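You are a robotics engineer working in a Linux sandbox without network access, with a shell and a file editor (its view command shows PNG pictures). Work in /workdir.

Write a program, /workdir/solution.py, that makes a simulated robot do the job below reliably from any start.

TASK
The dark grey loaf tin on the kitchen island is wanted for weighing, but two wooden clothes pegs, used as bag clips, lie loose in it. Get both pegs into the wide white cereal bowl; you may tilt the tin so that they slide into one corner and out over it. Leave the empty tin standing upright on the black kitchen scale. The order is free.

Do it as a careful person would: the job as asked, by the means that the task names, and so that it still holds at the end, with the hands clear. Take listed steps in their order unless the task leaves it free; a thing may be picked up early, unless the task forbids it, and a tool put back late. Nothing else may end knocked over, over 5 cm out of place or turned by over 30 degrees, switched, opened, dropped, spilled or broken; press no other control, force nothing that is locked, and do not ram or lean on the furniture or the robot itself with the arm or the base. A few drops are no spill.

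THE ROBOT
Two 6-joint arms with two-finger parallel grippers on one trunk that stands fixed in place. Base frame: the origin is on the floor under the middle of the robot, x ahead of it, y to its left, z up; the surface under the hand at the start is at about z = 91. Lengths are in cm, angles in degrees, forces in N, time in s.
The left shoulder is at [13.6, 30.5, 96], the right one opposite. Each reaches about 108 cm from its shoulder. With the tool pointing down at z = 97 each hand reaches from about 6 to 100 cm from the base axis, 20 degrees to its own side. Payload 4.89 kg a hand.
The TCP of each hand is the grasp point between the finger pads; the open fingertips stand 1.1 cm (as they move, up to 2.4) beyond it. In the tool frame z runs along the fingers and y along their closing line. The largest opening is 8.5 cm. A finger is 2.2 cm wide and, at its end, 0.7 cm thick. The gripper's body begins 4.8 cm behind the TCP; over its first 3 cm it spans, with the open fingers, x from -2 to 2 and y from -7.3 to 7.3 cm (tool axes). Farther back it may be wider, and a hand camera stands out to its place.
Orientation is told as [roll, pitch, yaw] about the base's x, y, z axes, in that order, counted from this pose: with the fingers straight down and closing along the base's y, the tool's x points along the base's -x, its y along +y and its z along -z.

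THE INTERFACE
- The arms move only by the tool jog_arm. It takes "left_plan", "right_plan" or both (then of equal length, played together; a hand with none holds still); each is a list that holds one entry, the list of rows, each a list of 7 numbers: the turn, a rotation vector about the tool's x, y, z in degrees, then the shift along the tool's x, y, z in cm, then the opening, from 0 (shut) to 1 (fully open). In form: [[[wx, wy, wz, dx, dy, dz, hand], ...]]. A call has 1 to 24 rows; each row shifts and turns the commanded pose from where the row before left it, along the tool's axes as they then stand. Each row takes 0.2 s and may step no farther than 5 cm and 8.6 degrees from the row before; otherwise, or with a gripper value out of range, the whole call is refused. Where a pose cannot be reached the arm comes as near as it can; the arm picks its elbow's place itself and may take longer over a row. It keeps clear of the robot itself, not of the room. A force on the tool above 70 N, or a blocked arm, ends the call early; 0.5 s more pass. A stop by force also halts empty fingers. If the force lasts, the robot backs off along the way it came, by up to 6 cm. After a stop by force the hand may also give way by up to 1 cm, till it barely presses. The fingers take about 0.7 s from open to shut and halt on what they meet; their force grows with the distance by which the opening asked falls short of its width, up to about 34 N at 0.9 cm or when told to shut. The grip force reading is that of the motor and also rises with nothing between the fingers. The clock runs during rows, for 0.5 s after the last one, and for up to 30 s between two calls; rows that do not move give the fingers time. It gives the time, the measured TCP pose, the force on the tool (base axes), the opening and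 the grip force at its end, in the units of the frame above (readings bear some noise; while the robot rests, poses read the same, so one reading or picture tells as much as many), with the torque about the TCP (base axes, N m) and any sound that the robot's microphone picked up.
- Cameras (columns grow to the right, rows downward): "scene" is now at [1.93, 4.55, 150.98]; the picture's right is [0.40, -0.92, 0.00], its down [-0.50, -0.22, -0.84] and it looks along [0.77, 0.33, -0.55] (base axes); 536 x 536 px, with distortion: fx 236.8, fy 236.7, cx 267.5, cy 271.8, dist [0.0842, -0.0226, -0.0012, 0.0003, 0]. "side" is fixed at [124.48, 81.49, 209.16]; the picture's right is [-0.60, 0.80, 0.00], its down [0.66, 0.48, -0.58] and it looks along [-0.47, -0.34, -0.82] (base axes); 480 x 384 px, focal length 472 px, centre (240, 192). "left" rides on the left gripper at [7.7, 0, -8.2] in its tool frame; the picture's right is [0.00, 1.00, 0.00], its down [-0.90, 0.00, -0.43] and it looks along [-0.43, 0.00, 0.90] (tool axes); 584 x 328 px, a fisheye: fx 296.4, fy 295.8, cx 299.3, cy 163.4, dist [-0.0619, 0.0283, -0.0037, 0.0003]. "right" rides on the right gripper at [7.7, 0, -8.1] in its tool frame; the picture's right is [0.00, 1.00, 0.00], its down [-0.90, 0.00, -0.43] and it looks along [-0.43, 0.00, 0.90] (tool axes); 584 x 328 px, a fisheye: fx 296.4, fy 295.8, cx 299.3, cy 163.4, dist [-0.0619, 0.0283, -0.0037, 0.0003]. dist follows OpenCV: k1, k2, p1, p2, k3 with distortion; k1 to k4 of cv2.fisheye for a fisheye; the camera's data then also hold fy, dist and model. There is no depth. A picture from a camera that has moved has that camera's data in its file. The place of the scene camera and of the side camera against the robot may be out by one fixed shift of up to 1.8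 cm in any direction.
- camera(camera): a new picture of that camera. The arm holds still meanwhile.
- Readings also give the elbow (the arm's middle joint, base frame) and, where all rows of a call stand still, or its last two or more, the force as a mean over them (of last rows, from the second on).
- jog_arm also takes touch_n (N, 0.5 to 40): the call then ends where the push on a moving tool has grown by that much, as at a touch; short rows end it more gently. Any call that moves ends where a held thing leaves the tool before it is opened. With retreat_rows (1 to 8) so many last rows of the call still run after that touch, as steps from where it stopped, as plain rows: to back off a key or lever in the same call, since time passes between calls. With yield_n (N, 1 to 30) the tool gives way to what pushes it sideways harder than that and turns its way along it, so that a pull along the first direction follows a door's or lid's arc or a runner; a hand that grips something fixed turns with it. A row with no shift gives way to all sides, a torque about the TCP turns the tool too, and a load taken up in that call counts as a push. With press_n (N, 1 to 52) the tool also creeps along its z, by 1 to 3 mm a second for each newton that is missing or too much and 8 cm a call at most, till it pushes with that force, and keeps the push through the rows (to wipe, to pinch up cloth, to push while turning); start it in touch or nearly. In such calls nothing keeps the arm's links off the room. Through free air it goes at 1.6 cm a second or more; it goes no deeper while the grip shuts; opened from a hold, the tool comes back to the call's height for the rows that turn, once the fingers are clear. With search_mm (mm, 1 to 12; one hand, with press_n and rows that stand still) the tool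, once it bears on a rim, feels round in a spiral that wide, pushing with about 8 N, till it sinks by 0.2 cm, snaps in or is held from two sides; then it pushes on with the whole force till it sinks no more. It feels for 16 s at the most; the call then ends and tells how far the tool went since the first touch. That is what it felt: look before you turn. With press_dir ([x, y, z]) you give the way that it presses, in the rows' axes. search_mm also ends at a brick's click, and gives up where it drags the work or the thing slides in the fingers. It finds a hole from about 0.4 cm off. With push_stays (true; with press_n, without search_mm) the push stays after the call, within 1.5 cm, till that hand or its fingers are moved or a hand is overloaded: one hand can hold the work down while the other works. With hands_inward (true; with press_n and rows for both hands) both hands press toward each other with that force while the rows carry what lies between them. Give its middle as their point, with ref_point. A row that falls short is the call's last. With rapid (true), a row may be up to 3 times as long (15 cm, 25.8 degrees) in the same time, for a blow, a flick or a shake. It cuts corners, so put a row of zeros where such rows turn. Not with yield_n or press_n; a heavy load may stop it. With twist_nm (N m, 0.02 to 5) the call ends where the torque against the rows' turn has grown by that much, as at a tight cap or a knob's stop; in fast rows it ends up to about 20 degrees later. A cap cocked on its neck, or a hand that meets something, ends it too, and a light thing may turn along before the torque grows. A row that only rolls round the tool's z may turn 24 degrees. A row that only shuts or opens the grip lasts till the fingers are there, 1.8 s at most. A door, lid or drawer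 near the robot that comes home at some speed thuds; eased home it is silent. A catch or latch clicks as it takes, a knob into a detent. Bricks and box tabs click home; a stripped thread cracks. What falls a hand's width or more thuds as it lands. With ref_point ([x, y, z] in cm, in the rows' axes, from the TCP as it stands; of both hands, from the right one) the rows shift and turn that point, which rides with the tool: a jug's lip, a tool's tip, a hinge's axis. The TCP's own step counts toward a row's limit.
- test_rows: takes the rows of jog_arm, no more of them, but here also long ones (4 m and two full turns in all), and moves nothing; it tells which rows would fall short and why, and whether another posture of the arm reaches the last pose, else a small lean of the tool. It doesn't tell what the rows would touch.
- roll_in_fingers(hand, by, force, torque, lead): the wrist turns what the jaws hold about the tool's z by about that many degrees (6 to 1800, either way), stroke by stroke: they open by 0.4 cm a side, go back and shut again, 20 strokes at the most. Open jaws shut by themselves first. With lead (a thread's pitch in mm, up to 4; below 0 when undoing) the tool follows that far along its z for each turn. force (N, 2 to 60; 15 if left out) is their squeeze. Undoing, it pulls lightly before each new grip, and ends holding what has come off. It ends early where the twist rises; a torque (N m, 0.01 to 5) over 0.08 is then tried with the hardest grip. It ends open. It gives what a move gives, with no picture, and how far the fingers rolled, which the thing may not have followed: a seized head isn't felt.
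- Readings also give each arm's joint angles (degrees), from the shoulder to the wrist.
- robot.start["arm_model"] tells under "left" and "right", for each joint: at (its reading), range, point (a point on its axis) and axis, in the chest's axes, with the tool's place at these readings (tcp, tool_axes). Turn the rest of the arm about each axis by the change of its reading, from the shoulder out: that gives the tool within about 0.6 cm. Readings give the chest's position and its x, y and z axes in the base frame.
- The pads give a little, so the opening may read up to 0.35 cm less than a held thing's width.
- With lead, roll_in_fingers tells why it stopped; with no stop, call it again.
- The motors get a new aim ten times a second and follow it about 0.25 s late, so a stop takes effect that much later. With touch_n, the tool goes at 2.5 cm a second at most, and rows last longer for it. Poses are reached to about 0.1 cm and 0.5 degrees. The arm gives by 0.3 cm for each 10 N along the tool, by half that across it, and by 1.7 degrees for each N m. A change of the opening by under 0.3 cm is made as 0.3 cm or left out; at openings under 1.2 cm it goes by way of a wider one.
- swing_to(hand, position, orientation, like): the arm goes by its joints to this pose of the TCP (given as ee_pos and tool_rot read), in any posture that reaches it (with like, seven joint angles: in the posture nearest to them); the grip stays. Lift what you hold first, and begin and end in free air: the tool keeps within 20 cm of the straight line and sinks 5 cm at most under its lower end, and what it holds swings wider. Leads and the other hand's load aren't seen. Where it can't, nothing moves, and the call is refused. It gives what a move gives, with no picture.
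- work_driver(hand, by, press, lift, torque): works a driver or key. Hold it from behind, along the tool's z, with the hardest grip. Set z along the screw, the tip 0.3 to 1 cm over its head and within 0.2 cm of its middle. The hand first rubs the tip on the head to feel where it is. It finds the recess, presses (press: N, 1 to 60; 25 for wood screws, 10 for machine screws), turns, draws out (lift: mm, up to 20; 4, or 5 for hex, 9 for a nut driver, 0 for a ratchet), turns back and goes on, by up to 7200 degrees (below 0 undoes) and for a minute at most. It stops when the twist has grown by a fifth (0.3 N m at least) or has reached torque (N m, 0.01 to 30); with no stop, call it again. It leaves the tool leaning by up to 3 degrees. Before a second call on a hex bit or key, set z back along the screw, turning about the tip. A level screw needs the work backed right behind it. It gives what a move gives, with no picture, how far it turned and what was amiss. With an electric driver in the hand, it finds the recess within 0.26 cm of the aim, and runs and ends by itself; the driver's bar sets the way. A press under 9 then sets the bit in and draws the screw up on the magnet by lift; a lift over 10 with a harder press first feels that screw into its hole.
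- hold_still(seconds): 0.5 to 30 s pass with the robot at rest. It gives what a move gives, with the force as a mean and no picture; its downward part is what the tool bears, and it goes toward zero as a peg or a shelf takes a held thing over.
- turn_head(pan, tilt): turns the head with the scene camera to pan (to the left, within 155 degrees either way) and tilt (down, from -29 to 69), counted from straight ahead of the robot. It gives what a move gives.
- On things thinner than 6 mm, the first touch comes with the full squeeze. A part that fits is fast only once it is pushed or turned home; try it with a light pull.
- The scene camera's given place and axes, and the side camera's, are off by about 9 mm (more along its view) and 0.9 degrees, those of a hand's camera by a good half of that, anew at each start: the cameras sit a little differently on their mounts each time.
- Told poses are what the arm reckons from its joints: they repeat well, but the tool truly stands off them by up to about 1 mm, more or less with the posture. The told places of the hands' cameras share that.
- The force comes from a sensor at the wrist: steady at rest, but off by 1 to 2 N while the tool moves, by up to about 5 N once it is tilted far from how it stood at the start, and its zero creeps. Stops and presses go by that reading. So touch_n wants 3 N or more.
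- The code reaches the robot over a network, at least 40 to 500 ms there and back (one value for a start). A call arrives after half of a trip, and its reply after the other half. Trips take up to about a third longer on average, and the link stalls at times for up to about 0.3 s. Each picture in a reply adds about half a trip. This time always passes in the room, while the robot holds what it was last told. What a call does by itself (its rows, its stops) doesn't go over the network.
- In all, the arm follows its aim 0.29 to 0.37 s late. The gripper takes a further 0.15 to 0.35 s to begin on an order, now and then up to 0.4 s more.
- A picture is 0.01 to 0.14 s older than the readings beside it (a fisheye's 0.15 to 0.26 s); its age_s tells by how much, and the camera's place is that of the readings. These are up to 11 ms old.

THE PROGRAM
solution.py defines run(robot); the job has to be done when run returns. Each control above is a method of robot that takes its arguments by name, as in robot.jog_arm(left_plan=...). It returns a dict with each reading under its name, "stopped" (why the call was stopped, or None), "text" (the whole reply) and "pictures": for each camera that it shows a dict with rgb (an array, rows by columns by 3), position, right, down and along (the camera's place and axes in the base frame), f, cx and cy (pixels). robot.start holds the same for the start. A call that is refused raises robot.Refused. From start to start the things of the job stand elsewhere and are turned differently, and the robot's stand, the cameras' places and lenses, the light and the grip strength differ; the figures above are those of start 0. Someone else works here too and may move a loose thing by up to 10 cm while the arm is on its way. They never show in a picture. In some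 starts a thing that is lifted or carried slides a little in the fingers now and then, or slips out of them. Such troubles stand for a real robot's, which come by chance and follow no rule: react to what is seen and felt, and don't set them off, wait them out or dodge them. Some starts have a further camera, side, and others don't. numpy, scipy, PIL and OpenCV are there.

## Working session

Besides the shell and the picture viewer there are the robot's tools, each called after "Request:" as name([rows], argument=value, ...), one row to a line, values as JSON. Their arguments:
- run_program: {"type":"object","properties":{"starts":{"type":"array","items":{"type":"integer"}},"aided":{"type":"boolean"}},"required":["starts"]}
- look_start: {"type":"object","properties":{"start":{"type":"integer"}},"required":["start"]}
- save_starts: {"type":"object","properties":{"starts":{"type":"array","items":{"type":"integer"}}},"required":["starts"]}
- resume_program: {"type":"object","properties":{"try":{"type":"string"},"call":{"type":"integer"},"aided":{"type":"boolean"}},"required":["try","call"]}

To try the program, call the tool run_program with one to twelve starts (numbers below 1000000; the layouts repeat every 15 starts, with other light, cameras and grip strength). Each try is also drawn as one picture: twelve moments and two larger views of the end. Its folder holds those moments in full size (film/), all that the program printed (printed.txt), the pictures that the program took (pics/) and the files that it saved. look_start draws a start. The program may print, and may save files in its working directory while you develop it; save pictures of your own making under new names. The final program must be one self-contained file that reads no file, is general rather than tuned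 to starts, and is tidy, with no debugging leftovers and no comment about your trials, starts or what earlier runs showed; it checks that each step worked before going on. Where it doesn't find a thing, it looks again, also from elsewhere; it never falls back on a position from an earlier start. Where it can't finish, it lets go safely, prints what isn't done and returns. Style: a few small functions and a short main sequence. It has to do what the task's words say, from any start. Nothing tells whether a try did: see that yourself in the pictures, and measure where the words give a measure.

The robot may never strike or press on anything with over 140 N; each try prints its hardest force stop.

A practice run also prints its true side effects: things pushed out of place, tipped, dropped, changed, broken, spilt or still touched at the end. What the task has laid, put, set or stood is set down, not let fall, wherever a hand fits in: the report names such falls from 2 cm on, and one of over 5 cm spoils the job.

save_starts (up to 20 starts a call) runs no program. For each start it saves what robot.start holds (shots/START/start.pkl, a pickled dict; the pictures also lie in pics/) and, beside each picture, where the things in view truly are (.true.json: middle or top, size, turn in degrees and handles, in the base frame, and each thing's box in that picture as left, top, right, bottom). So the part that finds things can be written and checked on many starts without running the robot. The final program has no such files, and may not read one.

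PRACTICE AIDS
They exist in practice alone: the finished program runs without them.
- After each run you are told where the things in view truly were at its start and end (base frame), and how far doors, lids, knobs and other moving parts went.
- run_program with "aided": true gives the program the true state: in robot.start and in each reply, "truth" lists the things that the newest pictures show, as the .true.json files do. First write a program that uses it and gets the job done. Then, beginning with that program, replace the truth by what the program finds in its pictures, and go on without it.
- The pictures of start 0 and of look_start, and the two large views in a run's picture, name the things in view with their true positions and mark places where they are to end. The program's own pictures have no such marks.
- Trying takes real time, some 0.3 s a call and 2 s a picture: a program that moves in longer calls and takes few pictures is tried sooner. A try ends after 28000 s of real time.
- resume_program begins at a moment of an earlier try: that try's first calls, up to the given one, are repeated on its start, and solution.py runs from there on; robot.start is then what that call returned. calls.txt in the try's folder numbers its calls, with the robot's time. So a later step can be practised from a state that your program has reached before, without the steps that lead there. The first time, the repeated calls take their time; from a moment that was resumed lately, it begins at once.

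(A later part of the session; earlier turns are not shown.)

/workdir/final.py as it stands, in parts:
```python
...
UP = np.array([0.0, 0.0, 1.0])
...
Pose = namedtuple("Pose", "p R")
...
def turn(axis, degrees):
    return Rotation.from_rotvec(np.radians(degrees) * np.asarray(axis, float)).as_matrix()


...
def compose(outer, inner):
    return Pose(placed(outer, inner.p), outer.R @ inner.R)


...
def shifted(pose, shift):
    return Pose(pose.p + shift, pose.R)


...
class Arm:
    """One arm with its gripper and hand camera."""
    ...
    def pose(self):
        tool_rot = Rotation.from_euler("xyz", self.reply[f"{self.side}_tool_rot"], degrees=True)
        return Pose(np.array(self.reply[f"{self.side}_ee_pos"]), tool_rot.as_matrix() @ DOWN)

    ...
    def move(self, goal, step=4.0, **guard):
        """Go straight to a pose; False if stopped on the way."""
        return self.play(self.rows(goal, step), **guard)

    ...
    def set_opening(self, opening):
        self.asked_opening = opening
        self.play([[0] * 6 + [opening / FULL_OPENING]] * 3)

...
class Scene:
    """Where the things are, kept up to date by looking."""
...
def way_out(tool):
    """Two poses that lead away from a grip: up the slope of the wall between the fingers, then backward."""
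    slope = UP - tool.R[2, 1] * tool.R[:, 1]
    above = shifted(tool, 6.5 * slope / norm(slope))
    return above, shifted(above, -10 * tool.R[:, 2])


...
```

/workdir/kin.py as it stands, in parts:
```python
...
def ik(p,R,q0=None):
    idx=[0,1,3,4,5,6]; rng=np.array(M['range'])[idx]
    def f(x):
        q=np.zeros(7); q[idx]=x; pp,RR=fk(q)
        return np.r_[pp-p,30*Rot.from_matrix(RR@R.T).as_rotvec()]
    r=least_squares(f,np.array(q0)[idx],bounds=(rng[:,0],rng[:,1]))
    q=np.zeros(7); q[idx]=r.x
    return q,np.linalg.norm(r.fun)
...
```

Request:
run_program(starts=[101,103], aided=true)

```text
start 101: the program ran to its end; ended at 274 s after 207 calls; force stops 0; side effects: none; picture: runs/011_start101/film.png
truly, at the start (base frame, cm): clothes peg middle [70.1, 34.5, 91.9], turned 135.0 degrees; cereal bowl middle [69.4, 6.4, 94.1], turned -136.0 degrees; clothes peg middle [77.2, 41.6, 91.9], turned 135.0 degrees; loaf tin middle [73.7, 38.0, 94.5], turned -135.0 degrees; kitchen scale pan top [104.7, 46.7, 94.0], turned -135.0 degrees; radio crank middle [48.1, -3.1, 102.1], turned to -0.0 degrees (shut 0.0, open 360.0); radio band dial middle [44.4, -0.5, 94.0], turned to 0.0 degrees (shut 0.0, open 120.0); crank weather radio middle [50.5, -0.7, 95.8], turned -135.0 degrees; radio switch middle [47.8, 2.8, 94.3], turned to -0.0 degrees (shut 0.0, open 30.0)
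truly, at the end (base frame, cm): clothes peg middle [71.9, 35.3, 91.9], turned 143.0 degrees; cereal bowl middle [69.4, 6.4, 94.1], turned -136.0 degrees; clothes peg middle [77.7, 42.9, 91.9], turned 141.0 degrees; loaf tin middle [74.2, 38.8, 94.5], turned -129.0 degrees; kitchen scale pan top [104.7, 46.7, 94.0], turned -135.0 degrees; kitchen scale tare button middle [94.2, 49.8, 94.1], slid to -0.0 (shut 0.0, open 0.2); radio switch middle [47.8, 2.8, 94.3], turned to -0.0 degrees (shut 0.0, open 30.0); radio crank middle [48.1, -3.1, 102.1], turned to -0.0 degrees (shut 0.0, open 360.0); kitchen scale middle [103.4, 47.9, 92.5], turned -135.0 degrees; crank weather radio middle [50.5, -0.7, 95.8], turned -135.0 degrees
truly, parts that move: radio crank turns from 0 (shut) to 360 (open) degrees: -0 at the start, -0 to -0 on the way, -0 at the end; radio band dial turns from 0 (shut) to 120 (open) degrees: 0 at the start, 0 to 0 on the way, 0 at the end; radio switch turns from 0 (shut) to 30 (open) degrees: -0 at the start, -0 to -0 on the way, -0 at the end; island right drawer slides from 0 (shut) to 390 (open) mm: 0 at the start, 0 to 0 on the way, 0 at the end; kitchen scale tare button slides from 0 (shut) to 2 (open) mm: -0 at the start, -0 to -0 on the way, -0 at the end; coffee mill crank turns from 0 (shut) to 360 (open) degrees: -0 at the start, -0 to -0 on the way, -0 at the end

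start 103: the program ran to its end; ended at 318 s after 205 calls; force stops 0; side effects: none; picture: runs/011_start103/film.png
truly, at the start (base frame, cm): clothes peg middle [64.6, 33.0, 91.9], turned 135.0 degrees; cereal bowl middle [61.1, 9.6, 94.1], turned 135.0 degrees; clothes peg middle [71.7, 40.0, 91.9], turned 135.0 degrees; loaf tin middle [68.2, 36.5, 94.5], turned -135.0 degrees; kitchen scale pan top [99.1, 45.1, 94.0], turned -135.0 degrees; radio crank middle [42.6, -4.6, 102.1], turned to -0.0 degrees (shut 0.0, open 360.0); crank weather radio middle [45.0, -2.3, 95.8], turned -135.0 degrees; radio band dial middle [38.9, -2.1, 94.0], turned to 0.0 degrees (shut 0.0, open 120.0); radio switch middle [42.3, 1.3, 94.3], turned to -0.0 degrees (shut 0.0, open 30.0); nickel coin middle [61.3, -23.3, 91.1], turned -137.0 degrees; quarter coin middle [66.7, -20.4, 91.1], turned 136.0 degrees; nickel coin middle [64.8, -23.8, 91.1], turned 117.0 degrees
truly, at the end (base frame, cm): clothes peg middle [67.7, 32.8, 91.9], turned 142.0 degrees; cereal bowl middle [61.1, 9.6, 94.1], turned 135.0 degrees; clothes peg middle [73.6, 41.0, 91.9], turned 141.0 degrees; loaf tin middle [69.6, 36.8, 94.5], turned -128.0 degrees; kitchen scale pan top [99.1, 45.1, 94.0], turned -135.0 degrees; kitchen scale tare button middle [88.7, 48.2, 94.1], slid to -0.0 (shut 0.0, open 0.2); radio crank middle [42.6, -4.6, 102.1], turned to -0.0 degrees (shut 0.0, open 360.0); nickel coin middle [61.3, -23.3, 91.1], turned -137.0 degrees; radio switch middle [42.3, 1.3, 94.3], turned to -0.0 degrees (shut 0.0, open 30.0); kitchen scale middle [97.9, 46.4, 92.5], turned -135.0 degrees; penny coin middle [63.9, -26.5, 91.1], turned 155.0 degrees; quarter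 coin middle [65.6, -29.3, 91.1], turned -171.0 degrees; nickel coin middle [64.8, -23.8, 91.1], turned 117.0 degrees; crank weather radio middle [45.0, -2.3, 95.8], turned -135.0 degrees
truly, parts that move: radio crank turns from 0 (shut) to 360 (open) degrees: -0 at the start, -0 to -0 on the way, -0 at the end; radio band dial turns from 0 (shut) to 120 (open) degrees: 0 at the start, 0 to 0 on the way, 0 at the end; radio switch turns from 0 (shut) to 30 (open) degrees: -0 at the start, -0 to -0 on the way, -0 at the end; kitchen scale tare button slides from 0 (shut) to 2 (open) mm: -0 at the start, -0 to -0 on the way, -0 at the end; island middle top drawer slides from 0 (shut) to 390 (open) mm: 0 at the start, 0 to 0 on the way, 0 at the end; island right drawer slides from 0 (shut) to 390 (open) mm: 0 at the start, 0 to 0 on the way, 0 at the end; coffee mill crank turns from 0 (shut) to 360 (open) degrees: -0 at the start, -0 to -0 on the way, -0 at the end
```

```bash
cd /workdir && cat runs/011_start101/log.txt runs/011_start103/log.txt
```

```text
1 35 13 3.2
    STOP [0. 0. 0.] -135.0 tilt 0 [91.0, 98.0] z 94.92 F [-1.3, 0.3, 1.4] op 3.48 0.1
    shut [0.  0.1 0. ] -134.0 tilt 0 [91.0, 98.0] z 94.92 F [-0.7, 0.0, 1.1] op 0.68 41.6
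    lift [0.1 0.1 5.9] -134.0 tilt 0 [96.8, 104.0] z 100.88 F [-1.4, 0.0, -3.4] op 0.68 41.5
    carry [0.1 0.1 6. ] -134.0 tilt 0 [96.9, 104.0] z 100.9 F [-0.9, 0.4, -3.2] op 0.68 41.8
2.5 35 13 3.2
    STOP [0. 0. 0.] -134.0 tilt 0 [91.0, 98.0] z 94.92 F [-1.2, 0.3, 1.4] op 3.52 0.0
    shut [0. 0. 0.] -133.0 tilt 0 [91.0, 98.0] z 94.92 F [-0.6, 0.7, 1.2] op 0.68 41.7
    lift [-0.1 -0.2  4.6] -133.0 tilt 11 [93.3, 104.9] z 100.84 F [-1.3, 0.3, -3.4] op 0.79 41.4
    carry [ 0.1 -0.3  4.7] -134.0 tilt 11 [93.5, 105.0] z 100.95 F [-1.0, 0.4, -3.1] op 0.77 41.2
2.5 35 13 3.6
    STOP [0. 0. 0.] -137.0 tilt 0 [91.0, 98.0] z 94.94 F [-1.2, -0.1, 1.1] op 3.52 0.0
    shut [0.1 0.  0. ] -137.0 tilt 0 [91.0, 98.0] z 94.92 F [-2.6, 0.0, 1.0] op 0.68 41.7
    lift [0. 0. 6.] -137.0 tilt 1 [96.8, 104.1] z 100.87 F [-1.0, -0.3, -3.3] op 0.68 41.8
    carry [ 0.1 -0.1  5.9] -136.0 tilt 0 [96.9, 104.0] z 100.89 F [-0.9, 0.0, -3.0] op 0.68 41.5
2.5 35 13 4.0
    STOP [0. 0. 0.] -136.0 tilt 0 [91.0, 98.0] z 94.91 F [-1.1, 0.2, 0.9] op 3.52 0.1
    shut [0.  0.1 0. ] -135.0 tilt 0 [91.0, 98.0] z 94.91 F [-0.3, 0.0, 1.0] op 0.68 42.1
    lift [0.  0.1 5.9] -135.0 tilt 1 [96.8, 104.1] z 100.89 F [-1.1, 0.1, -3.3] op 0.68 41.5
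    carry [0.1 0.2 6. ] -135.0 tilt 0 [96.9, 104.0] z 100.87 F [-0.8, 0.3, -2.9] op 0.68 41.8
1 25 13 3.6
    shut [0.1 0.  0. ] -134.0 tilt 0 [91.0, 98.0] z 94.4 F [-0.8, 1.1, 1.3] op 0.64 42.0
    lift [0.1 0.  5.9] -134.0 tilt 0 [96.9, 104.0] z 100.36 F [-1.0, -0.2, -3.8] op 0.64 41.4
    carry [ 0.1 -0.1  6. ] -134.0 tilt 0 [97.0, 104.0] z 100.39 F [-0.8, -0.2, -3.8] op 0.64 41.7
1 25 13 4.2
    STOP [0. 0. 0.] -134.0 tilt 0 [91.0, 98.0] z 94.35 F [-0.8, -0.3, 0.6] op 3.48 0.0
    shut [0. 0. 0.] -133.0 tilt 0 [91.0, 98.0] z 94.34 F [-2.1, -0.5, 0.2] op 0.59 41.7
    lift [0.  0.1 6. ] -133.0 tilt 0 [96.9, 104.1] z 100.38 F [-0.6, -0.2, -4.1] op 0.64 42.0
    carry [0.1 0.  5.9] -133.0 tilt 0 [96.9, 104.0] z 100.29 F [-0.6, -0.1, -3.8] op 0.64 42.3
3.5 30 13 3.6
    STOP [0. 0. 0.] -133.0 tilt 0 [91.0, 98.0] z 94.62 F [-1.0, 0.3, 0.9] op 3.48 0.2
    shut [0.1 0.1 0. ] -132.0 tilt 0 [91.0, 98.0] z 94.62 F [-0.5, 0.3, 0.9] op 0.64 41.0
    lift [0.  0.2 5.9] -132.0 tilt 1 [96.8, 104.0] z 100.56 F [-1.0, 0.2, -3.4] op 0.64 41.4
    carry [0.1 0.2 5.9] -132.0 tilt 0 [96.9, 104.0] z 100.57 F [-0.9, 0.2, -3.3] op 0.64 42.1
0 0 13 4.2
    shut [0.1 0.  0. ] -132.0 tilt 0 [91.0, 98.1] z 93.73 F [0.7, -0.6, -0.6] op 0.55 40.7
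    lift [0. 0. 6.] -132.0 tilt 1 [97.0, 104.1] z 99.74 F [0.0, -1.2, -5.4] op 0.55 41.1
    carry [0.3 0.2 5.6] -132.0 tilt 0 [96.6, 103.7] z 99.68 F [0.2, -0.9, -5.1] op 0.55 41.2
2 40 13 3.2
    STOP [0.1 0.  0. ] -132.0 tilt 0 [91.0, 98.0] z 95.25 F [-1.5, 0.4, 1.0] op 3.48 0.0
    shut [0.1 0.  0. ] -131.0 tilt 0 [91.0, 98.0] z 95.24 F [-2.1, 1.3, 2.7] op 0.73 41.2
    lift [0.1 0.1 6. ] -131.0 tilt 1 [96.8, 104.1] z 101.21 F [-1.2, 0.4, -3.3] op 0.73 41.7
    carry [0.1 0.1 5.8] -131.0 tilt 1 [96.6, 104.0] z 101.21 F [-1.3, 0.8, -2.6] op 0.73 41.9
0 35 13 3.3
    STOP [0. 0. 0.] -130.0 tilt 0 [91.0, 98.0] z 94.93 F [-1.2, 0.7, 1.1] op 3.48 0.1
    shut [0.1 0.  0. ] -129.0 tilt 0 [91.0, 98.0] z 94.91 F [-1.5, -0.3, 0.8] op 0.68 41.0
    lift [0.1 0.  5.9] -129.0 tilt 0 [96.8, 104.0] z 100.87 F [-1.1, 0.4, -3.5] op 0.68 41.8
    carry [0.1 0.  6. ] -129.0 tilt 0 [96.9, 104.1] z 100.98 F [-1.3, 0.9, -3.8] op 0.68 41.6
1 35 13 3.2
    STOP [0. 0. 0.] -135.0 tilt 0 [91.0, 98.0] z 94.97 F [-0.8, 1.2, 0.1] op 3.49 0.0
    shut [ 0.  -0.1  0. ] -135.0 tilt 0 [91.0, 98.0] z 94.97 F [-1.9, 1.7, 0.9] op 0.68 19.9
    lift [ 0.  -0.1  5.9] -135.0 tilt 1 [96.8, 104.0] z 100.96 F [-0.7, 1.1, -3.9] op 0.68 19.8
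    carry [ 0.  -0.1  5.9] -135.0 tilt 0 [96.9, 104.0] z 100.97 F [-0.1, 0.9, -4.0] op 0.68 19.7
2.5 35 13 3.2
    shut [0. 0. 0.] -135.0 tilt 0 [91.0, 98.0] z 94.93 F [-0.6, 1.3, 4.0] op 0.68 19.7
    lift [0.  0.  5.8] -135.0 tilt 1 [96.6, 104.0] z 100.77 F [0.1, 0.3, -4.2] op 0.68 20.1
    carry [0.1 0.  5.9] -135.0 tilt 1 [96.8, 104.0] z 100.88 F [0.4, 0.6, -4.0] op 0.68 20.5
2.5 35 13 3.6
    STOP [0. 0. 0.] -134.0 tilt 0 [91.0, 98.0] z 94.99 F [-0.4, 1.0, 0.2] op 3.56 0.1
    shut [0. 0. 0.] -134.0 tilt 0 [91.0, 98.0] z 94.98 F [-1.6, 0.7, 0.7] op 0.68 19.8
    lift [0.1 0.  5.9] -134.0 tilt 1 [96.8, 104.0] z 100.98 F [-1.0, 0.4, -4.4] op 0.68 20.1
    carry [0.1 0.  5.9] -134.0 tilt 1 [96.8, 104.0] z 100.96 F [-1.0, 0.5, -4.0] op 0.68 19.8
2.5 35 13 4.0
    STOP [0. 0. 0.] -134.0 tilt 0 [91.0, 98.0] z 94.97 F [-1.1, 0.6, 0.9] op 3.56 0.0
    shut [0. 0. 0.] -133.0 tilt 0 [91.0, 98.0] z 94.97 F [-2.0, 1.1, 0.6] op 0.68 19.3
    lift [-0.1  0.1  5.9] -133.0 tilt 1 [96.8, 104.1] z 100.97 F [-0.4, 0.0, -4.6] op 0.68 20.0
    carry [0.  0.  5.9] -133.0 tilt 1 [96.8, 104.0] z 100.95 F [-1.0, 1.2, -4.0] op 0.68 20.1
1 25 13 3.6
    shut [0. 0. 0.] -132.0 tilt 0 [91.0, 98.0] z 94.38 F [-1.1, 1.4, 0.2] op 0.61 20.7
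    lift [0.1 0.  6. ] -132.0 tilt 0 [96.9, 104.0] z 100.38 F [-0.8, 0.6, -4.7] op 0.61 20.5
    carry [0. 0. 6.] -132.0 tilt 0 [97.0, 104.0] z 100.39 F [-0.6, 0.7, -4.7] op 0.65 19.4
1 25 13 4.2
    STOP [0. 0. 0.] -132.0 tilt 0 [91.0, 98.0] z 94.39 F [-1.8, 0.4, 0.1] op 3.49 0.2
    shut [0.1 0.1 0. ] -131.0 tilt 0 [91.0, 98.0] z 94.38 F [-2.4, 1.1, 2.6] op 0.61 20.0
    lift [0.  0.1 6. ] -131.0 tilt 0 [96.9, 104.0] z 100.34 F [-0.7, 0.5, -4.9] op 0.65 20.5
    carry [0.1 0.1 6. ] -131.0 tilt 0 [97.0, 104.1] z 100.36 F [-0.2, 0.9, -5.1] op 0.65 20.0
3.5 30 13 3.6
    STOP [0. 0. 0.] -131.0 tilt 0 [91.0, 98.0] z 94.69 F [-0.3, 0.6, 0.8] op 3.49 0.1
    shut [0. 0. 0.] -131.0 tilt 0 [91.0, 98.0] z 94.68 F [-1.0, 0.7, 1.0] op 0.65 20.4
    lift [-0.2 -0.6  2.8] -133.0 tilt 15 [90.4, 104.2] z 100.67 F [-0.8, 0.6, -5.3] op 1.01 20.0
    carry [-0.3 -0.7  2.6] -134.0 tilt 14 [90.3, 103.8] z 100.68 F [-0.2, 1.1, -4.1] op 1.01 20.8
0 0 13 4.2
    shut [ 0.1 -0.1  0. ] -131.0 tilt 0 [91.0, 98.1] z 93.8 F [0.2, 0.4, -0.6] op 0.58 19.3
    lift [ 0.1 -0.1  6. ] -131.0 tilt 0 [97.0, 104.1] z 99.76 F [0.5, 0.2, -4.2] op 0.58 19.2
    carry [ 0.1 -0.1  6. ] -131.0 tilt 0 [97.0, 104.1] z 99.78 F [-0.2, 0.6, -3.9] op 0.58 18.5
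2 40 13 3.2
    STOP [0. 0. 0.] -131.0 tilt 0 [91.0, 98.0] z 95.32 F [-0.2, 1.2, 0.0] op 3.49 0.1
    shut [ 0.  -0.1  0. ] -131.0 tilt 0 [91.0, 98.0] z 95.3 F [-1.1, 0.6, 0.4] op 0.72 19.3
    lift [-0.1 -0.2  4.7] -130.0 tilt 7 [94.1, 104.4] z 101.28 F [-0.7, 1.4, -4.7] op 0.83 18.8
    carry [-0.1 -0.2  4.7] -130.0 tilt 7 [93.9, 104.5] z 101.34 F [0.0, 1.0, -4.3] op 0.86 19.2
0 35 13 3.3
    STOP [0. 0. 0.] -129.0 tilt 0 [91.0, 98.0] z 94.96 F [-0.2, 1.0, 0.7] op 3.53 0.0
    shut [0. 0. 0.] -128.0 tilt 0 [91.0, 98.0] z 94.95 F [-0.9, 1.5, 0.9] op 0.68 19.0
    lift [0.  0.  5.9] -128.0 tilt 1 [96.8, 104.0] z 100.94 F [-1.3, 0.5, -4.5] op 0.68 19.9
    carry [0.1 0.  6. ] -128.0 tilt 1 [96.9, 104.0] z 100.98 F [-0.7, 1.0, -4.3] op 0.68 19.6
```

```bash
cd /workdir && cat > k3.py <<'EOF'
from kin import *
from final import *
def mk(pitch,e):
    dep=4.68*np.cos(np.radians(pitch))-1.35*np.sin(np.radians(pitch))-0.25
    R=turn([1,0,0],-13)@turn([0,1,0],-pitch)@np.diag([1,-1,-1])
    return Pose(np.array([-e,5.9,7])+R[:,2]*dep/-R[2,2],R)
print(mk(35,0).p,mk(25,0).p)
for c in ([111.2,33.0,0],[110.2,33.0,0],[107.8,36.4,0],[104.5,46.8,0]):
  print(c)
  for e in (0,1,2,3):
    out=[]
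    for pitch in (25,30,35,40,45,50):
        g=compose(Pose(np.array(c)+97*UP,turn(UP,45)),mk(pitch,e))
        q,er=ik(g.p,g.R,[10,50,0,40,90,90,-130]); out.append('%d:%.1f(el %.0f)'%(pitch,er,q[3]))
    print('  ',e,out)
EOF
python3 k3.py
cat > exp_tail.py <<'EOF'


import pickle
np.set_printoptions(suppress=True,precision=2,linewidth=200)
def mk(pitch,e):
    dep=4.68*np.cos(np.radians(pitch))-1.35*np.sin(np.radians(pitch))-0.25
    R=turn([1,0,0],-13)@turn([0,1,0],-pitch)@np.diag([1,-1,-1])
    return Pose(np.array([-e,5.9,7])+R[:,2]*dep/-R[2,2],R)
def run(robot):
    arm=Arm(robot,'left'); idle=Arm(robot,'right'); LOG=open('log.txt','w'); V=[]
    idle.move(Pose(np.array([idle.pose.p[0], -35, idle.pose.p[2] + 5]), idle.pose.R))
    Scene(arm)
    def tin():
        r=robot.camera(camera='left'); return [t for t in r['truth'] if t['name']=='loaf tin'][0],r['pictures']['left']
    def rep(tag):
        arm.reply=robot.hold_still(seconds=.5); t,pic=tin(); L=arm.reply
        V.append(dict(tag=tag,pic=pic,pose=tuple(arm.pose),opening=arm.opening,mount=arm.mount,truth=t,grip=tuple(grip),kind=(pitch,e),F=L['left_ft_force']))
        print('  ',tag,(np.array(t['centre'])-c0).round(1),'t',t['tilt'],t['foot_top_z'],'Fz',L['left_ft_force'][2],'op',L['left_opening'],end='',file=LOG,flush=True)
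    t=[t for t in robot.start['truth'] if t['name']=='loaf tin'][0]
    for pitch,e in TRIALS:
        c0=np.array(t['centre']); T=Pose(c0*[1,1,0]+91*UP,turn(UP,t['yaw']%180))
        print('\n',pitch,e,end='',file=LOG)
        grip=mk(pitch,e); g=compose(T,grip); arm.set_opening(3.5)
        for p in reversed(way_out(g)): arm.move(p)
        if not arm.move(g,step=.5,touch_n=6): print(' STOP',end='',file=LOG)
        arm.grip(); g=arm.pose
        arm.move(shifted(g,6*UP),step=1); rep('lift')
        arm.move(shifted(g,6*UP+8*T.R[:,0]),step=2.5,touch_n=5); arm.move(shifted(g,6*UP),step=2.5,touch_n=5); rep('carry')
        arm.move(shifted(g,-0.3*UP),step=.5,touch_n=7); arm.set_opening(3.5)
        for p in way_out(arm.pose): arm.move(p,step=2)
        t=tin()[0]
    pickle.dump(V,open('views.pkl','wb'))
TRIALS=[(30,0),(40,0),(40,1.5),(45,2.5)]*4
EOF
cat final.py exp_tail.py > solution.py
```

```text
[2.01883809 5.25142121 4.19069662] [1.63719302 5.1102032  3.57901421]
[111.2, 33.0, 0]
   0 ['25:2.9(el 2)', '30:2.1(el 2)', '35:1.5(el 2)', '40:0.9(el 2)', '45:0.4(el 2)', '50:0.0(el 5)']
   1 ['25:2.3(el 2)', '30:1.6(el 2)', '35:1.0(el 2)', '40:0.4(el 2)', '45:0.0(el 8)', '50:0.0(el 15)']
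   2 ['25:1.8(el 2)', '30:1.1(el 2)', '35:0.5(el 2)', '40:0.0(el 8)', '45:0.0(el 16)', '50:0.0(el 20)']
   3 ['25:1.3(el 2)', '30:0.6(el 2)', '35:0.0(el 5)', '40:0.0(el 16)', '45:0.0(el 21)', '50:0.0(el 24)']
[110.2, 33.0, 0]
   0 ['25:2.1(el 2)', '30:1.3(el 2)', '35:0.7(el 2)', '40:0.0(el 2)', '45:0.0(el 14)', '50:0.0(el 19)']
   1 ['25:1.5(el 2)', '30:0.8(el 2)', '35:0.1(el 2)', '40:0.0(el 13)', '45:0.0(el 19)', '50:0.0(el 23)']
   2 ['25:1.0(el 2)', '30:0.3(el 2)', '35:0.0(el 12)', '40:0.0(el 19)', '45:0.0(el 24)', '50:0.0(el 27)']
   3 ['25:0.6(el 2)', '30:0.0(el 9)', '35:0.0(el 18)', '40:0.0(el 24)', '45:0.0(el 28)', '50:0.0(el 30)']
[107.8, 36.4, 0]
   0 ['25:0.0(el 3)', '30:0.0(el 18)', '35:0.0(el 25)', '40:0.0(el 29)', '45:0.0(el 33)', '50:0.0(el 35)']
   1 ['25:0.0(el 15)', '30:0.0(el 23)', '35:0.0(el 29)', '40:0.0(el 33)', '45:0.0(el 36)', '50:0.0(el 38)']
   2 ['25:0.0(el 21)', '30:0.0(el 27)', '35:0.0(el 32)', '40:0.0(el 36)', '45:0.0(el 39)', '50:0.0(el 41)']
   3 ['25:0.0(el 25)', '30:0.0(el 31)', '35:0.0(el 35)', '40:0.0(el 38)', '45:0.0(el 41)', '50:0.0(el 43)']
[104.5, 46.8, 0]
   0 ['25:0.0(el 32)', '30:0.0(el 37)', '35:0.0(el 41)', '40:0.0(el 45)', '45:0.0(el 48)', '50:0.0(el 50)']
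   1 ['25:0.0(el 35)', '30:0.0(el 40)', '35:0.0(el 44)', '40:0.0(el 47)', '45:0.0(el 50)', '50:0.0(el 52)']
   2 ['25:0.0(el 39)', '30:0.0(el 43)', '35:0.0(el 47)', '40:0.0(el 50)', '45:0.0(el 52)', '50:0.0(el 54)']
   3 ['25:0.0(el 42)', '30:0.0(el 46)', '35:0.0(el 49)', '40:0.0(el 52)', '45:0.0(el 55)', '50:0.0(el 57)']
```

Request:
run_program(starts=[101,103,107], aided=true)

```text
start 101: the program ran to its end; ended at 511 s after 295 calls; force stops 0; side effects: none; picture: runs/012_start101/film.png
truly, at the start (base frame, cm): clothes peg middle [70.1, 34.5, 91.9], turned 135.0 degrees; cereal bowl middle [69.4, 6.4, 94.1], turned -136.0 degrees; clothes peg middle [77.2, 41.6, 91.9], turned 135.0 degrees; loaf tin middle [73.7, 38.0, 94.5], turned -135.0 degrees; kitchen scale pan top [104.7, 46.7, 94.0], turned -135.0 degrees; radio crank middle [48.1, -3.1, 102.1], turned to -0.0 degrees (shut 0.0, open 360.0); radio band dial middle [44.4, -0.5, 94.0], turned to 0.0 degrees (shut 0.0, open 120.0); crank weather radio middle [50.5, -0.7, 95.8], turned -135.0 degrees; radio switch middle [47.8, 2.8, 94.3], turned to -0.0 degrees (shut 0.0, open 30.0)
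truly, at the end (base frame, cm): clothes peg middle [75.0, 35.9, 91.9], turned 164.0 degrees; cereal bowl middle [69.4, 6.4, 94.1], turned -136.0 degrees; clothes peg middle [77.8, 45.5, 91.9], turned 161.0 degrees; loaf tin middle [75.7, 40.9, 94.5], turned -109.0 degrees; kitchen scale pan top [104.7, 46.7, 94.0], turned -135.0 degrees; kitchen scale tare button middle [94.2, 49.8, 94.1], slid to -0.0 (shut 0.0, open 0.2); radio switch middle [47.8, 2.8, 94.3], turned to -0.0 degrees (shut 0.0, open 30.0); crank weather radio middle [50.5, -0.7, 95.8], turned -135.0 degrees; kitchen scale middle [103.4, 47.9, 92.5], turned -135.0 degrees; radio crank middle [48.1, -3.1, 102.1], turned to -0.0 degrees (shut 0.0, open 360.0)
truly, parts that move: radio crank turns from 0 (shut) to 360 (open) degrees: -0 at the start, -0 to -0 on the way, -0 at the end; radio band dial turns from 0 (shut) to 120 (open) degrees: 0 at the start, 0 to 0 on the way, 0 at the end; radio switch turns from 0 (shut) to 30 (open) degrees: -0 at the start, -0 to -0 on the way, -0 at the end; kitchen scale tare button slides from 0 (shut) to 2 (open) mm: -0 at the start, -0 to -0 on the way, -0 at the end; coffee mill crank turns from 0 (shut) to 360 (open) degrees: -0 at the start, -0 to -0 on the way, -0 at the end

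start 103: the program ran to its end; ended at 572 s after 295 calls; force stops 0; side effects: none; picture: runs/012_start103/film.png
truly, at the start (base frame, cm): clothes peg middle [64.6, 33.0, 91.9], turned 135.0 degrees; cereal bowl middle [61.1, 9.6, 94.1], turned 135.0 degrees; clothes peg middle [71.7, 40.0, 91.9], turned 135.0 degrees; loaf tin middle [68.2, 36.5, 94.5], turned -135.0 degrees; kitchen scale pan top [99.1, 45.1, 94.0], turned -135.0 degrees; radio crank middle [42.6, -4.6, 102.1], turned to -0.0 degrees (shut 0.0, open 360.0); crank weather radio middle [45.0, -2.3, 95.8], turned -135.0 degrees; radio band dial middle [38.9, -2.1, 94.0], turned to 0.0 degrees (shut 0.0, open 120.0); radio switch middle [42.3, 1.3, 94.3], turned to -0.0 degrees (shut 0.0, open 30.0); nickel coin middle [61.3, -23.3, 91.1], turned -137.0 degrees; quarter coin middle [66.7, -20.4, 91.1], turned 136.0 degrees; nickel coin middle [64.8, -23.8, 91.1], turned 117.0 degrees
truly, at the end (base frame, cm): clothes peg middle [68.9, 31.5, 91.9], turned 157.0 degrees; cereal bowl middle [61.1, 9.6, 94.1], turned 135.0 degrees; clothes peg middle [72.7, 40.9, 91.9], turned 156.0 degrees; loaf tin middle [70.3, 36.6, 94.5], turned -113.0 degrees; kitchen scale pan top [99.1, 45.1, 94.0], turned -135.0 degrees; kitchen scale tare button middle [88.7, 48.2, 94.1], slid to -0.0 (shut 0.0, open 0.2); radio crank middle [42.6, -4.6, 102.1], turned to -0.0 degrees (shut 0.0, open 360.0); radio switch middle [42.3, 1.3, 94.3], turned to -0.0 degrees (shut 0.0, open 30.0); crank weather radio middle [45.0, -2.3, 95.8], turned -135.0 degrees; nickel coin middle [61.3, -23.3, 91.1], turned -137.0 degrees; penny coin middle [63.9, -26.5, 91.1], turned 155.0 degrees; kitchen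 scale middle [97.9, 46.4, 92.5], turned -135.0 degrees; radio band dial middle [38.9, -2.1, 94.0], turned to 0.0 degrees (shut 0.0, open 120.0); quarter coin middle [65.6, -29.3, 91.1], turned -171.0 degrees; mug middle [76.4, -5.0, 95.8], turned -165.0 degrees; nickel coin middle [64.8, -23.8, 91.1], turned 117.0 degrees
truly, parts that move: radio crank turns from 0 (shut) to 360 (open) degrees: -0 at the start, -0 to -0 on the way, -0 at the end; radio band dial turns from 0 (shut) to 120 (open) degrees: 0 at the start, 0 to 0 on the way, 0 at the end; radio switch turns from 0 (shut) to 30 (open) degrees: -0 at the start, -0 to -0 on the way, -0 at the end; kitchen scale tare button slides from 0 (shut) to 2 (open) mm: -0 at the start, -0 to -0 on the way, -0 at the end; coffee mill crank turns from 0 (shut) to 360 (open) degrees: -0 at the start, -0 to -0 on the way, -0 at the end

start 107: the program ran to its end; ended at 499 s after 295 calls; force stops 0; side effects: none; picture: runs/012_start107/film.png
truly, at the start (base frame, cm): clothes peg middle [70.2, 34.4, 91.9], turned 135.0 degrees; cereal bowl middle [47.2, 16.2, 94.1], turned -28.0 degrees; clothes peg middle [77.3, 41.5, 91.9], turned 135.0 degrees; loaf tin middle [73.8, 38.0, 94.5], turned -135.0 degrees; kitchen scale pan top [104.7, 46.6, 94.0], turned -135.0 degrees; radio crank middle [48.2, -3.2, 102.1], turned to -0.0 degrees (shut 0.0, open 360.0); radio band dial middle [44.5, -0.6, 94.0], turned to 0.0 degrees (shut 0.0, open 120.0); radio switch middle [47.9, 2.7, 94.3], turned to -0.0 degrees (shut 0.0, open 30.0); crank weather radio middle [50.6, -0.8, 95.8], turned -135.0 degrees; quarter coin middle [59.6, -6.3, 91.1], turned 136.0 degrees; nickel coin middle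 [57.7, -9.6, 91.1], turned 117.0 degrees; penny coin middle [56.8, -12.4, 91.1], turned 155.0 degrees; penny coin middle [61.3, -8.4, 91.1], turned 102.0 degrees; quarter coin middle [60.1, -10.6, 91.1], turned 83.0 degrees; quarter coin middle [58.5, -15.1, 91.1], turned -171.0 degrees; penny coin middle [61.1, -12.7, 91.1], turned 49.0 degrees
truly, at the end (base frame, cm): clothes peg middle [75.5, 33.7, 91.9], turned 161.0 degrees; cereal bowl middle [47.2, 16.2, 94.1], turned -28.0 degrees; clothes peg middle [78.7, 43.3, 91.9], turned 158.0 degrees; loaf tin middle [76.4, 39.1, 94.5], turned -110.0 degrees; kitchen scale pan top [104.7, 46.6, 94.0], turned -135.0 degrees; kitchen scale tare button middle [94.3, 49.7, 94.1], slid to -0.0 (shut 0.0, open 0.2); radio switch middle [47.9, 2.7, 94.3], turned to -0.0 degrees (shut 0.0, open 30.0); radio crank middle [48.2, -3.2, 102.1], turned to -0.0 degrees (shut 0.0, open 360.0); crank weather radio middle [50.6, -0.8, 95.8], turned -135.0 degrees; coin bank lid middle [70.6, -21.1, 101.9], turned to -0.0 degrees (shut 0.0, open 90.0); kitchen scale middle [103.5, 47.9, 92.5], turned -135.0 degrees; quarter coin middle [58.5, -15.1, 91.1], turned -171.0 degrees; radio band dial middle [44.5, -0.6, 94.0], turned to 0.0 degrees (shut 0.0, open 120.0); penny coin middle [56.8, -12.4, 91.1], turned 155.0 degrees; mug middle [82.0, -3.5, 95.8], turned -165.0 degrees
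truly, parts that move: radio crank turns from 0 (shut) to 360 (open) degrees: -0 at the start, -0 to -0 on the way, -0 at the end; radio band dial turns from 0 (shut) to 120 (open) degrees: 0 at the start, 0 to 0 on the way, 0 at the end; radio switch turns from 0 (shut) to 30 (open) degrees: -0 at the start, -0 to -0 on the way, -0 at the end; coin bank lid turns from 0 (shut) to 90 (open) degrees: -0 at the start, -0 to -0 on the way, -0 at the end; kitchen scale tare button slides from 0 (shut) to 2 (open) mm: -0 at the start, -0 to -0 on the way, -0 at the end; coffee mill crank turns from 0 (shut) to 360 (open) degrees: -0 at the start, -0 to -0 on the way, -0 at the end
```

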